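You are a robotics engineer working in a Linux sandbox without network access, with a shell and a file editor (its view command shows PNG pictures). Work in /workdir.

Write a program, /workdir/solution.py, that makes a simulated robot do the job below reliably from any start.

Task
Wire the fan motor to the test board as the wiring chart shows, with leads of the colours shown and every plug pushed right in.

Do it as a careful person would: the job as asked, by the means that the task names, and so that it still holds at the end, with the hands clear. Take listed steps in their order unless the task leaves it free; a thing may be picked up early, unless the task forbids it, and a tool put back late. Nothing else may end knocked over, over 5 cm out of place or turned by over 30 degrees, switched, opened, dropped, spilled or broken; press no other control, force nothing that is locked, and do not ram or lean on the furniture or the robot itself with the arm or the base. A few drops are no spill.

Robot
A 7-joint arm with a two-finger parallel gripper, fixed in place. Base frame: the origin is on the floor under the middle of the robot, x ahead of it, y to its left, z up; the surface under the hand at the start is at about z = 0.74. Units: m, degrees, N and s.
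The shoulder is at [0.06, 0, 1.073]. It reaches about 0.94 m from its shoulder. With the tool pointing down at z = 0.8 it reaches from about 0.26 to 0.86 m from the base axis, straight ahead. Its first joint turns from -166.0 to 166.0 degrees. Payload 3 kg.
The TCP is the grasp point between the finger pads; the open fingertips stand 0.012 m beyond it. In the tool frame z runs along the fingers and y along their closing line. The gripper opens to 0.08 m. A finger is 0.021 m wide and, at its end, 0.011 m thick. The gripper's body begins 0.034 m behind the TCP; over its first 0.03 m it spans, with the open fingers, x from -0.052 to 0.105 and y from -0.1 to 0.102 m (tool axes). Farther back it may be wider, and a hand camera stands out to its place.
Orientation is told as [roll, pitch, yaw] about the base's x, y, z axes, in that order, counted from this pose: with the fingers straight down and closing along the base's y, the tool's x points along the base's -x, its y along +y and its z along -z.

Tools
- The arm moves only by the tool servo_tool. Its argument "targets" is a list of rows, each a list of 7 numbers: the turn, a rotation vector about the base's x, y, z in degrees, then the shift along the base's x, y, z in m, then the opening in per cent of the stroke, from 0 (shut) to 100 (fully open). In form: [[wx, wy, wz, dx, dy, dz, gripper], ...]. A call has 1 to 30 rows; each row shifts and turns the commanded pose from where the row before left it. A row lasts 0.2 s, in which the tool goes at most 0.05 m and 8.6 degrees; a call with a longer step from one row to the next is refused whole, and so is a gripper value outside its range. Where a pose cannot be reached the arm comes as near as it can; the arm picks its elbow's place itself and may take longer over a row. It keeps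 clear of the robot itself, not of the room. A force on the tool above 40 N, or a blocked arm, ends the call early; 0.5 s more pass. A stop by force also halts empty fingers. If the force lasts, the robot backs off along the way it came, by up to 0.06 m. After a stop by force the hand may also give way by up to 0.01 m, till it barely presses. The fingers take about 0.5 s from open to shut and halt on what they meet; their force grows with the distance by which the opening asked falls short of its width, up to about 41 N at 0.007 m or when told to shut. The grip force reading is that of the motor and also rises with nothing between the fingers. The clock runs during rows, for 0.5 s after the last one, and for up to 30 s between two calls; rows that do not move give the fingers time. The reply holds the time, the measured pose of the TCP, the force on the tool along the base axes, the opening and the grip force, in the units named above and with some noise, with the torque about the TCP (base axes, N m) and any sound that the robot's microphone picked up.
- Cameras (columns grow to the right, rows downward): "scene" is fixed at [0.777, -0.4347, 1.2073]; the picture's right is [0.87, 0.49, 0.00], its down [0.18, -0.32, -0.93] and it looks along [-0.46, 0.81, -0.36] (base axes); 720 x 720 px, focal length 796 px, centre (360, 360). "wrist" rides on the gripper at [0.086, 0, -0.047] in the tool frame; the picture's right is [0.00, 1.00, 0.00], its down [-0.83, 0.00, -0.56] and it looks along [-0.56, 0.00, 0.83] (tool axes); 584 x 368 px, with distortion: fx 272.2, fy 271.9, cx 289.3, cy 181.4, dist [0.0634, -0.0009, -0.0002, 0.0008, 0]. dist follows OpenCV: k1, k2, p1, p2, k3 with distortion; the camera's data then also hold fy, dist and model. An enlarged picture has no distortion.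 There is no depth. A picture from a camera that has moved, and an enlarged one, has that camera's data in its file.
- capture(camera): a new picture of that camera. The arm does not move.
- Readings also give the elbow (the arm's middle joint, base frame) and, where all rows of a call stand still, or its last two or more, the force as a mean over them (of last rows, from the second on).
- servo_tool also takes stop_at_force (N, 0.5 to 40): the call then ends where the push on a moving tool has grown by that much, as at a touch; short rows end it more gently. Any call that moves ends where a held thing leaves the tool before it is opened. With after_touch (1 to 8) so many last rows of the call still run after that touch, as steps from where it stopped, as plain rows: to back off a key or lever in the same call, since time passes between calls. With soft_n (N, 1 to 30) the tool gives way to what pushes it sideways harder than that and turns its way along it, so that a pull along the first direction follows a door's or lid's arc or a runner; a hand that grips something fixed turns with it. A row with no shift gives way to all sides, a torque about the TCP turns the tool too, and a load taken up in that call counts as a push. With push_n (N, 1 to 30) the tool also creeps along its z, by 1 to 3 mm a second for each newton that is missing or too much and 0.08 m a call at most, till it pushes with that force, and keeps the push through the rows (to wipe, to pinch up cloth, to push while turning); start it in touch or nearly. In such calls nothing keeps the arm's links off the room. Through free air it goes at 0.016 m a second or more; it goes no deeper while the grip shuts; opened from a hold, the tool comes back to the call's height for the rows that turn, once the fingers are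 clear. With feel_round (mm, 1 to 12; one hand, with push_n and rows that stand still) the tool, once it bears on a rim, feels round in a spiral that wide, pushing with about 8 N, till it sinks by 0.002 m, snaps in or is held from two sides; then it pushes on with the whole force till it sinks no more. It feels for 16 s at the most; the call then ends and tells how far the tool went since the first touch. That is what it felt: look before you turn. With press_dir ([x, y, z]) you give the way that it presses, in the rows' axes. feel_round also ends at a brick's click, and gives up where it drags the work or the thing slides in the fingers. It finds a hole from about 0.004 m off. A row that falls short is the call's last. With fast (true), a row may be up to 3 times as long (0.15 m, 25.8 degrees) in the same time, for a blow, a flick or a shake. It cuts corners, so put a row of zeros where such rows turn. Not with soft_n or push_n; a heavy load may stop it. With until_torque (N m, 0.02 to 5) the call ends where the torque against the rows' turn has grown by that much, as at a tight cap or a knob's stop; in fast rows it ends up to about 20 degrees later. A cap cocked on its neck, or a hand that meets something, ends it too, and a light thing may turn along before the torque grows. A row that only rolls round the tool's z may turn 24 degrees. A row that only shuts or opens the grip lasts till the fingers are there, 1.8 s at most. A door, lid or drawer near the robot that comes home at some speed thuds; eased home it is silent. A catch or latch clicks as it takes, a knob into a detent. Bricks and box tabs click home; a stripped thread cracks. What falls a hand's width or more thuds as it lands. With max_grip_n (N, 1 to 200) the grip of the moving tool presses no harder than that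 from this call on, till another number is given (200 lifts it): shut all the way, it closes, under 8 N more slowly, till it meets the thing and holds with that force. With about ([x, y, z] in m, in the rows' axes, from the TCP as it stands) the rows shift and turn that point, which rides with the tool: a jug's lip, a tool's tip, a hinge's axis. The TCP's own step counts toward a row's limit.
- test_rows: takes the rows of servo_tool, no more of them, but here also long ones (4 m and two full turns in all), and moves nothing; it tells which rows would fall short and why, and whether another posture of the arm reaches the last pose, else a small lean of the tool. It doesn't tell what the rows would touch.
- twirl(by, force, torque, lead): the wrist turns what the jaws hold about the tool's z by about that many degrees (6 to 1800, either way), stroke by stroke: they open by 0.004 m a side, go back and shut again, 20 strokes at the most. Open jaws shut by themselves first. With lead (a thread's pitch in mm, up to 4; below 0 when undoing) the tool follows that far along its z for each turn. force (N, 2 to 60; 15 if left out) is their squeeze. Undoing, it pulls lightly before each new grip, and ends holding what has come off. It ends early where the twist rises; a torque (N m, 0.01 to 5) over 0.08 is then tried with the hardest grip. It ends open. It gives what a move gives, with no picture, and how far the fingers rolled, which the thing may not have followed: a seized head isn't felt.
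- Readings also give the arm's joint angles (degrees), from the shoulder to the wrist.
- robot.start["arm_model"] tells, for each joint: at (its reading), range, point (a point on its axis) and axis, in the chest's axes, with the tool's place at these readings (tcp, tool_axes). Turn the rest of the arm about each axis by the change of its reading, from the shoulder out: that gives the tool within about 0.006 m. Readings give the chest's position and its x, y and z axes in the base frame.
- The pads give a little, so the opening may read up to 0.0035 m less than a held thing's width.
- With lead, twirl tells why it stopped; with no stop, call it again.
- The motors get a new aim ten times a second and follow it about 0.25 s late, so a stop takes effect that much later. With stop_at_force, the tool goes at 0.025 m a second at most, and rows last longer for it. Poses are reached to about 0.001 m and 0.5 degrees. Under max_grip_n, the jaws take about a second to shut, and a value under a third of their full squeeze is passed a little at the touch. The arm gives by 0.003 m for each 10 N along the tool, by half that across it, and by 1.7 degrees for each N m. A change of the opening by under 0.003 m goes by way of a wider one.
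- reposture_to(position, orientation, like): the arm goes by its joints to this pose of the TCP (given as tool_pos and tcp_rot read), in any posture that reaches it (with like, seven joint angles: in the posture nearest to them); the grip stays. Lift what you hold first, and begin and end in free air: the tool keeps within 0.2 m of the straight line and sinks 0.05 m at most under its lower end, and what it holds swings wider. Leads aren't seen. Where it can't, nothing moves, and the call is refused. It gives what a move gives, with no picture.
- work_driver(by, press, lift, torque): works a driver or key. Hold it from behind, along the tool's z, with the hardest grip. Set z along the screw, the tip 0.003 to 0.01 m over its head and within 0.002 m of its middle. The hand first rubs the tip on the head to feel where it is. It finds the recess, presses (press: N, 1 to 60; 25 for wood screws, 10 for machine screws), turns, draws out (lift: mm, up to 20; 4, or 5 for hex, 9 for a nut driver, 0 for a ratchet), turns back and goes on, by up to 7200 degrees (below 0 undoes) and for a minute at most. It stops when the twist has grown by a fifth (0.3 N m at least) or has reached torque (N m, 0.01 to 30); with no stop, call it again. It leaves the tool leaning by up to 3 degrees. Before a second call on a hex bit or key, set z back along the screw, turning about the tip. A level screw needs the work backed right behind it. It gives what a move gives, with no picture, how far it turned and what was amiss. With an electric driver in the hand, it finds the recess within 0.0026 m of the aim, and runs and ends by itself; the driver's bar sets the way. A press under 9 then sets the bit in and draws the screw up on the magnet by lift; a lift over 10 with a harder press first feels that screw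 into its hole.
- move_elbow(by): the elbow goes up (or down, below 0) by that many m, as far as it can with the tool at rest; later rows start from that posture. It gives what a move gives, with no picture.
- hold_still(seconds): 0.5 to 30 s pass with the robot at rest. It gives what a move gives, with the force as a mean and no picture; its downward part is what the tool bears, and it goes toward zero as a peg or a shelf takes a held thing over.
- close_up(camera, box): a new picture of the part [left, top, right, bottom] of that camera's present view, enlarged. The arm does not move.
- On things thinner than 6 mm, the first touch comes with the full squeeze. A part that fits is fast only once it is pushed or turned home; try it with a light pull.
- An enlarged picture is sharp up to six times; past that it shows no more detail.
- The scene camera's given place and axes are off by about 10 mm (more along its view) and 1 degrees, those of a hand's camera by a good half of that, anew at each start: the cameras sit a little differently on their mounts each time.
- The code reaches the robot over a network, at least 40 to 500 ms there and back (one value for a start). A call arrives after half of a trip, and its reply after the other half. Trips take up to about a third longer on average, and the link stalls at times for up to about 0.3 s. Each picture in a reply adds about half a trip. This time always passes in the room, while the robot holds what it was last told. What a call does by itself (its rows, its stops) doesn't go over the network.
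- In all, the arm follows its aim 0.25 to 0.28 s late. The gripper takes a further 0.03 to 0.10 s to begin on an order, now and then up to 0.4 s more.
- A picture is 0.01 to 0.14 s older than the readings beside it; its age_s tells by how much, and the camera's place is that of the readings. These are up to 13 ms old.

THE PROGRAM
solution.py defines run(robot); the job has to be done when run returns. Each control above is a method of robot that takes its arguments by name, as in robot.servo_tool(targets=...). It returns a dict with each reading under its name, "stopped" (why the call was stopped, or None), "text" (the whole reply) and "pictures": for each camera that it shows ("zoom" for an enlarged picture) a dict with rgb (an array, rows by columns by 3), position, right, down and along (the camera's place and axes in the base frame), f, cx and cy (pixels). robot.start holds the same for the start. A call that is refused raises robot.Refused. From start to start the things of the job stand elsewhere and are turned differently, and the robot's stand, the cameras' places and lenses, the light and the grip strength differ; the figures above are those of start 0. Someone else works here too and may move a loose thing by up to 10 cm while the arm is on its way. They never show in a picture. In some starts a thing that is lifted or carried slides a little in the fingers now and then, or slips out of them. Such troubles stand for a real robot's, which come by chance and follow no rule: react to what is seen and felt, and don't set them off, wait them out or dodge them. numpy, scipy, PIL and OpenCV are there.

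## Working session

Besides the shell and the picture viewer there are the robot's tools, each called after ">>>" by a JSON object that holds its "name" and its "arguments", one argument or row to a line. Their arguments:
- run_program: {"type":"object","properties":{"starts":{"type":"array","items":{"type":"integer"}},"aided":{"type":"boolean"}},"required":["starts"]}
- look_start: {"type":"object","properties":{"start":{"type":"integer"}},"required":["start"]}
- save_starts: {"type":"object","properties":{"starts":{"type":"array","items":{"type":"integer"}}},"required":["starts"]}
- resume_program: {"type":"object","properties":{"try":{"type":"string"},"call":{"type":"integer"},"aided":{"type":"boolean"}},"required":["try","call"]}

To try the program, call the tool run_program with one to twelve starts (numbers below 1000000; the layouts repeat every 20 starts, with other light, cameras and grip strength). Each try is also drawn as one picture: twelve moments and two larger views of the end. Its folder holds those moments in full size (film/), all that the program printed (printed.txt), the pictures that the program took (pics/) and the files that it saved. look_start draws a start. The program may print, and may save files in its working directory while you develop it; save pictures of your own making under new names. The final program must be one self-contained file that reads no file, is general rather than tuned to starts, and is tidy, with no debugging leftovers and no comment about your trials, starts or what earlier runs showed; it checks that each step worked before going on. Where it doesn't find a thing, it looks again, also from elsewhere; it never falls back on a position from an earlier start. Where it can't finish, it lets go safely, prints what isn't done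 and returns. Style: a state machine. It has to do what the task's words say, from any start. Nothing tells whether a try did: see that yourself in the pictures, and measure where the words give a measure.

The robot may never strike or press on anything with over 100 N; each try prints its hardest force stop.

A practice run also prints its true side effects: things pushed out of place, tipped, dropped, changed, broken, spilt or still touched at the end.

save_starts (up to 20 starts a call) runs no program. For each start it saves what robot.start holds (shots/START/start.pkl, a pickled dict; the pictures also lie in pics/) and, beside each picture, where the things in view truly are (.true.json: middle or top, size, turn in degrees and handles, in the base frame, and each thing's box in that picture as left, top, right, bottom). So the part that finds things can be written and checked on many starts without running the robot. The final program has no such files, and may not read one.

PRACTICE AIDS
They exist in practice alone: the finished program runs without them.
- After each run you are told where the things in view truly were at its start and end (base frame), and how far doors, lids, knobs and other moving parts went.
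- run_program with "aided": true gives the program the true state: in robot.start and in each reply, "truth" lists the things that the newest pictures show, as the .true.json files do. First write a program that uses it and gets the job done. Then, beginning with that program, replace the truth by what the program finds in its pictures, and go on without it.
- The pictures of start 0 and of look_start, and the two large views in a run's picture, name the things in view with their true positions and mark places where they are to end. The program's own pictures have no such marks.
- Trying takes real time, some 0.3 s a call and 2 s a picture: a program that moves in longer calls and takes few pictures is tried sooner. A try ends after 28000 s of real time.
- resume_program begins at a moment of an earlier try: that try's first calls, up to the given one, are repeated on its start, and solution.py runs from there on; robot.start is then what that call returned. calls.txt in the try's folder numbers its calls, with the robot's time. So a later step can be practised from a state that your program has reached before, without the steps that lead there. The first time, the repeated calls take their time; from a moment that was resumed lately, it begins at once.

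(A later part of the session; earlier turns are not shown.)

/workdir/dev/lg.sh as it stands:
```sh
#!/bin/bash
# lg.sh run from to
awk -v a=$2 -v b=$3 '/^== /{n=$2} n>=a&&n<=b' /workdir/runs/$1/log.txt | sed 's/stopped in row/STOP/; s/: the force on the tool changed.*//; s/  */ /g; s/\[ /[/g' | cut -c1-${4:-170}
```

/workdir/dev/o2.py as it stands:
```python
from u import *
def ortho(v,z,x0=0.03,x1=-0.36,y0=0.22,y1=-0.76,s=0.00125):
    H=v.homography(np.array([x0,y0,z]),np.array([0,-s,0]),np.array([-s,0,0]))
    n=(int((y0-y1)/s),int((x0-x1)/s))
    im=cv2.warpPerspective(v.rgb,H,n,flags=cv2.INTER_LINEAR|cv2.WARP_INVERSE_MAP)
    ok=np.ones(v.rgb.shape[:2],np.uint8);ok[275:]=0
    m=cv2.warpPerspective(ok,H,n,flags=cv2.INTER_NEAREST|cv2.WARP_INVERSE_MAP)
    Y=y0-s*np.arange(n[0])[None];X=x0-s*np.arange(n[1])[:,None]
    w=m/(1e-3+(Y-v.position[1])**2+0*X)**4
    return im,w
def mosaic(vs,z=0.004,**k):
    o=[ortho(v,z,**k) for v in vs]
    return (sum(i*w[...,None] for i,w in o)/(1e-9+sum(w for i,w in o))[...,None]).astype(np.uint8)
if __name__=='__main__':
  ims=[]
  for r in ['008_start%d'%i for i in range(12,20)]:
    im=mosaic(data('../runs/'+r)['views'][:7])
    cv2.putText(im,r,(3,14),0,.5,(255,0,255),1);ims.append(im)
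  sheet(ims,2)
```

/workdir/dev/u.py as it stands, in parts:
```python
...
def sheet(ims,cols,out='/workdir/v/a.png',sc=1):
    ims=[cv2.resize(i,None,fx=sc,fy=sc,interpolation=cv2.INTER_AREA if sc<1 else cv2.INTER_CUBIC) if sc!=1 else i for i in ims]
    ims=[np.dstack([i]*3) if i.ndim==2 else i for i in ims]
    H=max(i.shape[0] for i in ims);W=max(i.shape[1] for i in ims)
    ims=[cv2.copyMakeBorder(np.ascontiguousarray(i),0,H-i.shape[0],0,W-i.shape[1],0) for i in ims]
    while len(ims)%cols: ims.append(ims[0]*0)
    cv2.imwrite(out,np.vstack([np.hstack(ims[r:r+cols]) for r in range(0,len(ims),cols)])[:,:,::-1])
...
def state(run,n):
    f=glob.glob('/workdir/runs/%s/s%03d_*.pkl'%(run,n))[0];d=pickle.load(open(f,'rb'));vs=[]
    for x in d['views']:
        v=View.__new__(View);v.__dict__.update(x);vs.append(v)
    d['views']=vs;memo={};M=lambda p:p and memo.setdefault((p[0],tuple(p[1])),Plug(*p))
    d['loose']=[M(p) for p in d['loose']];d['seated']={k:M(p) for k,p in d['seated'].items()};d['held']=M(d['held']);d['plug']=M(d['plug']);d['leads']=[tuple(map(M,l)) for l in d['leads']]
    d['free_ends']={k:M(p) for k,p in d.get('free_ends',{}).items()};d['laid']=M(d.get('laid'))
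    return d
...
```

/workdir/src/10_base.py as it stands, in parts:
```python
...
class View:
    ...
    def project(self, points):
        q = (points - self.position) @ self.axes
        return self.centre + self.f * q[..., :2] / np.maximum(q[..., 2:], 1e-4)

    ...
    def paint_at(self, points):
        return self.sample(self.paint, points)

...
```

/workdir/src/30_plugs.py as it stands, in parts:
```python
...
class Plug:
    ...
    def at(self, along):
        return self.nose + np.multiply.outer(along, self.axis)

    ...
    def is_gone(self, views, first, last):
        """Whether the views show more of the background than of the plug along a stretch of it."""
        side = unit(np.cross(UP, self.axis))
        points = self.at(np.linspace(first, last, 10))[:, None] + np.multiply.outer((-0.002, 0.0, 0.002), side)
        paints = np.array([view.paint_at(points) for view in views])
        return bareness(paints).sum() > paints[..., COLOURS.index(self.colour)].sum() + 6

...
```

>>> {"name": "run_program", "arguments": {
  "starts": [140,124,125,126]
}}

```text
start 140: the program ran to its end; ended at 1952 s after 1003 calls; force stops 0; side effects: none; picture: runs/014_start140/film.png
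truly, at the start (base frame, m): red test lead middle [0.235, 0.388, 0.743]; red plug middle [0.251, 0.514, 0.746], turned -23.0 degrees; red plug middle [0.294, 0.512, 0.746], turned -20.0 degrees; yellow test lead middle [0.254, 0.372, 0.743]; yellow plug middle [0.333, 0.48, 0.746], turned -45.0 degrees; yellow plug middle [0.359, 0.451, 0.746], turned -44.0 degrees; red test lead middle [0.329, 0.288, 0.742]; red plug middle [0.381, 0.41, 0.746], turned -32.0 degrees; red plug middle [0.415, 0.389, 0.746], turned -32.0 degrees; black test lead middle [0.336, 0.199, 0.742]; black plug middle [0.399, 0.316, 0.746], turned -37.0 degrees; black plug middle [0.431, 0.292, 0.746], turned -37.0 degrees; red test lead middle [0.447, 0.137, 0.744]; red plug middle [0.489, 0.261, 0.746], turned -32.0 degrees; red plug middle [0.527, 0.246, 0.746], turned -32.0 degrees; yellow test lead middle [0.431, 0.093, 0.743]
truly, at the end (base frame, m): red test lead middle [0.287, 0.413, 0.758]; red plug middle [0.341, 0.529, 0.785], turned -46.0 degrees; red plug middle [0.367, 0.503, 0.785], turned -45.0 degrees; yellow test lead middle [0.528, 0.18, 0.769]; yellow plug middle [0.685, 0.186, 0.785], turned 135.0 degrees; yellow plug middle [0.524, 0.346, 0.785], turned 135.0 degrees; red test lead middle [0.344, 0.353, 0.754]; red plug middle [0.393, 0.477, 0.785], turned -45.0 degrees; red plug middle [0.471, 0.398, 0.785], turned -46.0 degrees; black test lead middle [0.466, 0.232, 0.758]; black plug middle [0.498, 0.372, 0.785], turned -45.0 degrees; black plug middle [0.606, 0.264, 0.785], turned -46.0 degrees; red test lead middle [0.295, 0.417, 0.757]; red plug middle [0.315, 0.555, 0.785], turned 135.0 degrees; red plug middle [0.419, 0.451, 0.785], turned 135.0 degrees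; yellow test lead middle [0.523, 0.179, 0.757]

start 124: the program ran to its end; ended at 1143 s after 607 calls; force stops 0; side effects: none; picture: runs/014_start124/film.png
truly, at the start (base frame, m): red test lead middle [0.23, 0.5, 0.743]; red plug middle [0.273, 0.626, 0.746], turned -28.0 degrees; red plug middle [0.307, 0.606, 0.746], turned -30.0 degrees; yellow test lead middle [0.226, 0.452, 0.743]; yellow plug middle [0.328, 0.536, 0.746], turned -58.0 degrees; yellow plug middle [0.349, 0.502, 0.746], turned -60.0 degrees; red test lead middle [0.305, 0.455, 0.743]; red plug middle [0.401, 0.54, 0.746], turned -61.0 degrees; red plug middle [0.429, 0.51, 0.746], turned -59.0 degrees; black test lead middle [0.381, 0.311, 0.742]; black plug middle [0.444, 0.428, 0.746], turned -37.0 degrees; black plug middle [0.476, 0.404, 0.746], turned -37.0 degrees; red test lead middle [0.426, 0.241, 0.742]; red plug middle [0.506, 0.347, 0.746], turned -46.0 degrees; red plug middle [0.534, 0.319, 0.746], turned -46.0 degrees; yellow test lead middle [0.508, 0.192, 0.742]
truly, at the end (base frame, m): red test lead middle [0.33, 0.511, 0.761]; red plug middle [0.35, 0.661, 0.785], turned -45.0 degrees; red plug middle [0.455, 0.557, 0.785], turned -45.0 degrees; yellow test lead middle [0.566, 0.308, 0.767]; yellow plug middle [0.72, 0.292, 0.785], turned -45.0 degrees; yellow plug middle [0.56, 0.452, 0.785], turned -45.0 degrees; red test lead middle [0.377, 0.46, 0.757]; red plug middle [0.429, 0.583, 0.785], turned -45.0 degrees; red plug middle [0.507, 0.504, 0.785], turned -45.0 degrees; black test lead middle [0.505, 0.334, 0.756]; black plug middle [0.533, 0.478, 0.785], turned -45.0 degrees; black plug middle [0.642, 0.37, 0.785],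 turned -45.0 degrees; red test lead middle [0.328, 0.518, 0.755]; red plug middle [0.376, 0.635, 0.785], turned -45.0 degrees; red plug middle [0.403, 0.609, 0.785], turned -45.0 degrees; yellow test lead middle [0.565, 0.293, 0.756]

start 125: the program ran to its end; ended at 1366 s after 642 calls; force stops 0; side effects: none; picture: runs/014_start125/film.png
truly, at the start (base frame, m): red test lead middle [0.217, 0.61, 0.742]; red plug middle [0.298, 0.714, 0.746], turned -46.0 degrees; red plug middle [0.326, 0.685, 0.746], turned -46.0 degrees; yellow test lead middle [0.298, 0.524, 0.743]; yellow plug middle [0.379, 0.632, 0.746], turned -43.0 degrees; yellow plug middle [0.385, 0.616, 0.746], turned -34.0 degrees; red test lead middle [0.337, 0.495, 0.743]; red plug middle [0.434, 0.576, 0.746], turned -63.0 degrees; red plug middle [0.459, 0.555, 0.746], turned -60.0 degrees; black test lead middle [0.392, 0.403, 0.742]; black plug middle [0.472, 0.509, 0.746], turned -45.0 degrees; black plug middle [0.5, 0.48, 0.746], turned -46.0 degrees; red test lead middle [0.407, 0.337, 0.742]; red plug middle [0.504, 0.428, 0.746], turned -55.0 degrees; red plug middle [0.526, 0.395, 0.746], turned -55.0 degrees; yellow test lead middle [0.464, 0.288, 0.742]
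truly, at the end (base frame, m): red test lead middle [0.317, 0.592, 0.76]; red plug middle [0.35, 0.732, 0.785], turned -45.0 degrees; red plug middle [0.455, 0.627, 0.785], turned -45.0 degrees; yellow test lead middle [0.547, 0.38, 0.776]; yellow plug middle [0.72, 0.362, 0.785], turned 135.0 degrees; yellow plug middle [0.56, 0.523, 0.785], turned -45.0 degrees; red test lead middle [0.509, 0.426, 0.77]; red plug middle [0.481, 0.601, 0.785], turned -45.0 degrees; red plug middle [0.668, 0.414, 0.785], turned -45.0 degrees; black test lead middle [0.5, 0.416, 0.761]; black plug middle [0.642, 0.441, 0.785], turned -45.0 degrees; black plug middle [0.534, 0.549, 0.785], turned 135.0 degrees; red test lead middle [0.301, 0.604, 0.756]; red plug middle [0.377, 0.706, 0.785], turned -45.0 degrees; red plug middle [0.403, 0.68, 0.785], turned -45.0 degrees; yellow test lead middle [0.55, 0.387, 0.763]

start 126: the program ran to its end; ended at 2061 s after 916 calls; force stops 0; side effects: none; picture: runs/014_start126/film.png
truly, at the start (base frame, m): red test lead middle [0.238, 0.35, 0.742]; red plug middle [0.299, 0.468, 0.746], turned -36.0 degrees; red plug middle [0.331, 0.444, 0.746], turned -36.0 degrees; yellow test lead middle [0.312, 0.336, 0.742]; yellow plug middle [0.391, 0.442, 0.746], turned -45.0 degrees; yellow plug middle [0.419, 0.414, 0.746], turned -45.0 degrees; red test lead middle [0.407, 0.262, 0.742]; red plug middle [0.446, 0.389, 0.746], turned -25.0 degrees; red plug middle [0.482, 0.372, 0.746], turned -29.0 degrees; black test lead middle [0.453, 0.199, 0.744]; black plug middle [0.513, 0.31, 0.746], turned 160.0 degrees; black plug middle [0.545, 0.295, 0.746], turned 137.0 degrees; red test lead middle [0.449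, 0.163, 0.742]; red plug middle [0.543, 0.257, 0.746], turned -54.0 degrees; red plug middle [0.566, 0.225, 0.746], turned -54.0 degrees; yellow test lead middle [0.522, 0.061, 0.742]
truly, at the end (base frame, m): red test lead middle [0.359, 0.414, 0.764]; red plug middle [0.491, 0.45, 0.785], turned 136.0 degrees; red plug middle [0.386, 0.555, 0.785], turned -45.0 degrees; yellow test lead middle [0.592, 0.185, 0.763]; yellow plug middle [0.595, 0.346, 0.785], turned -45.0 degrees; yellow plug middle [0.756, 0.185, 0.785], turned -44.0 degrees; red test lead middle [0.535, 0.257, 0.761]; red plug middle [0.703, 0.237, 0.785], turned -44.0 degrees; red plug middle [0.516, 0.424, 0.785], turned 135.0 degrees; black test lead middle [0.533, 0.239, 0.755]; black plug middle [0.568, 0.371, 0.785], turned 128.0 degrees; black plug middle [0.677, 0.264, 0.785], turned -45.0 degrees; red test lead middle [0.42, 0.351, 0.769]; red plug middle [0.543, 0.398, 0.785], turned -45.0 degrees; red plug middle [0.464, 0.477, 0.785], turned 134.0 degrees; yellow test lead middle [0.585, 0.184, 0.756]
```

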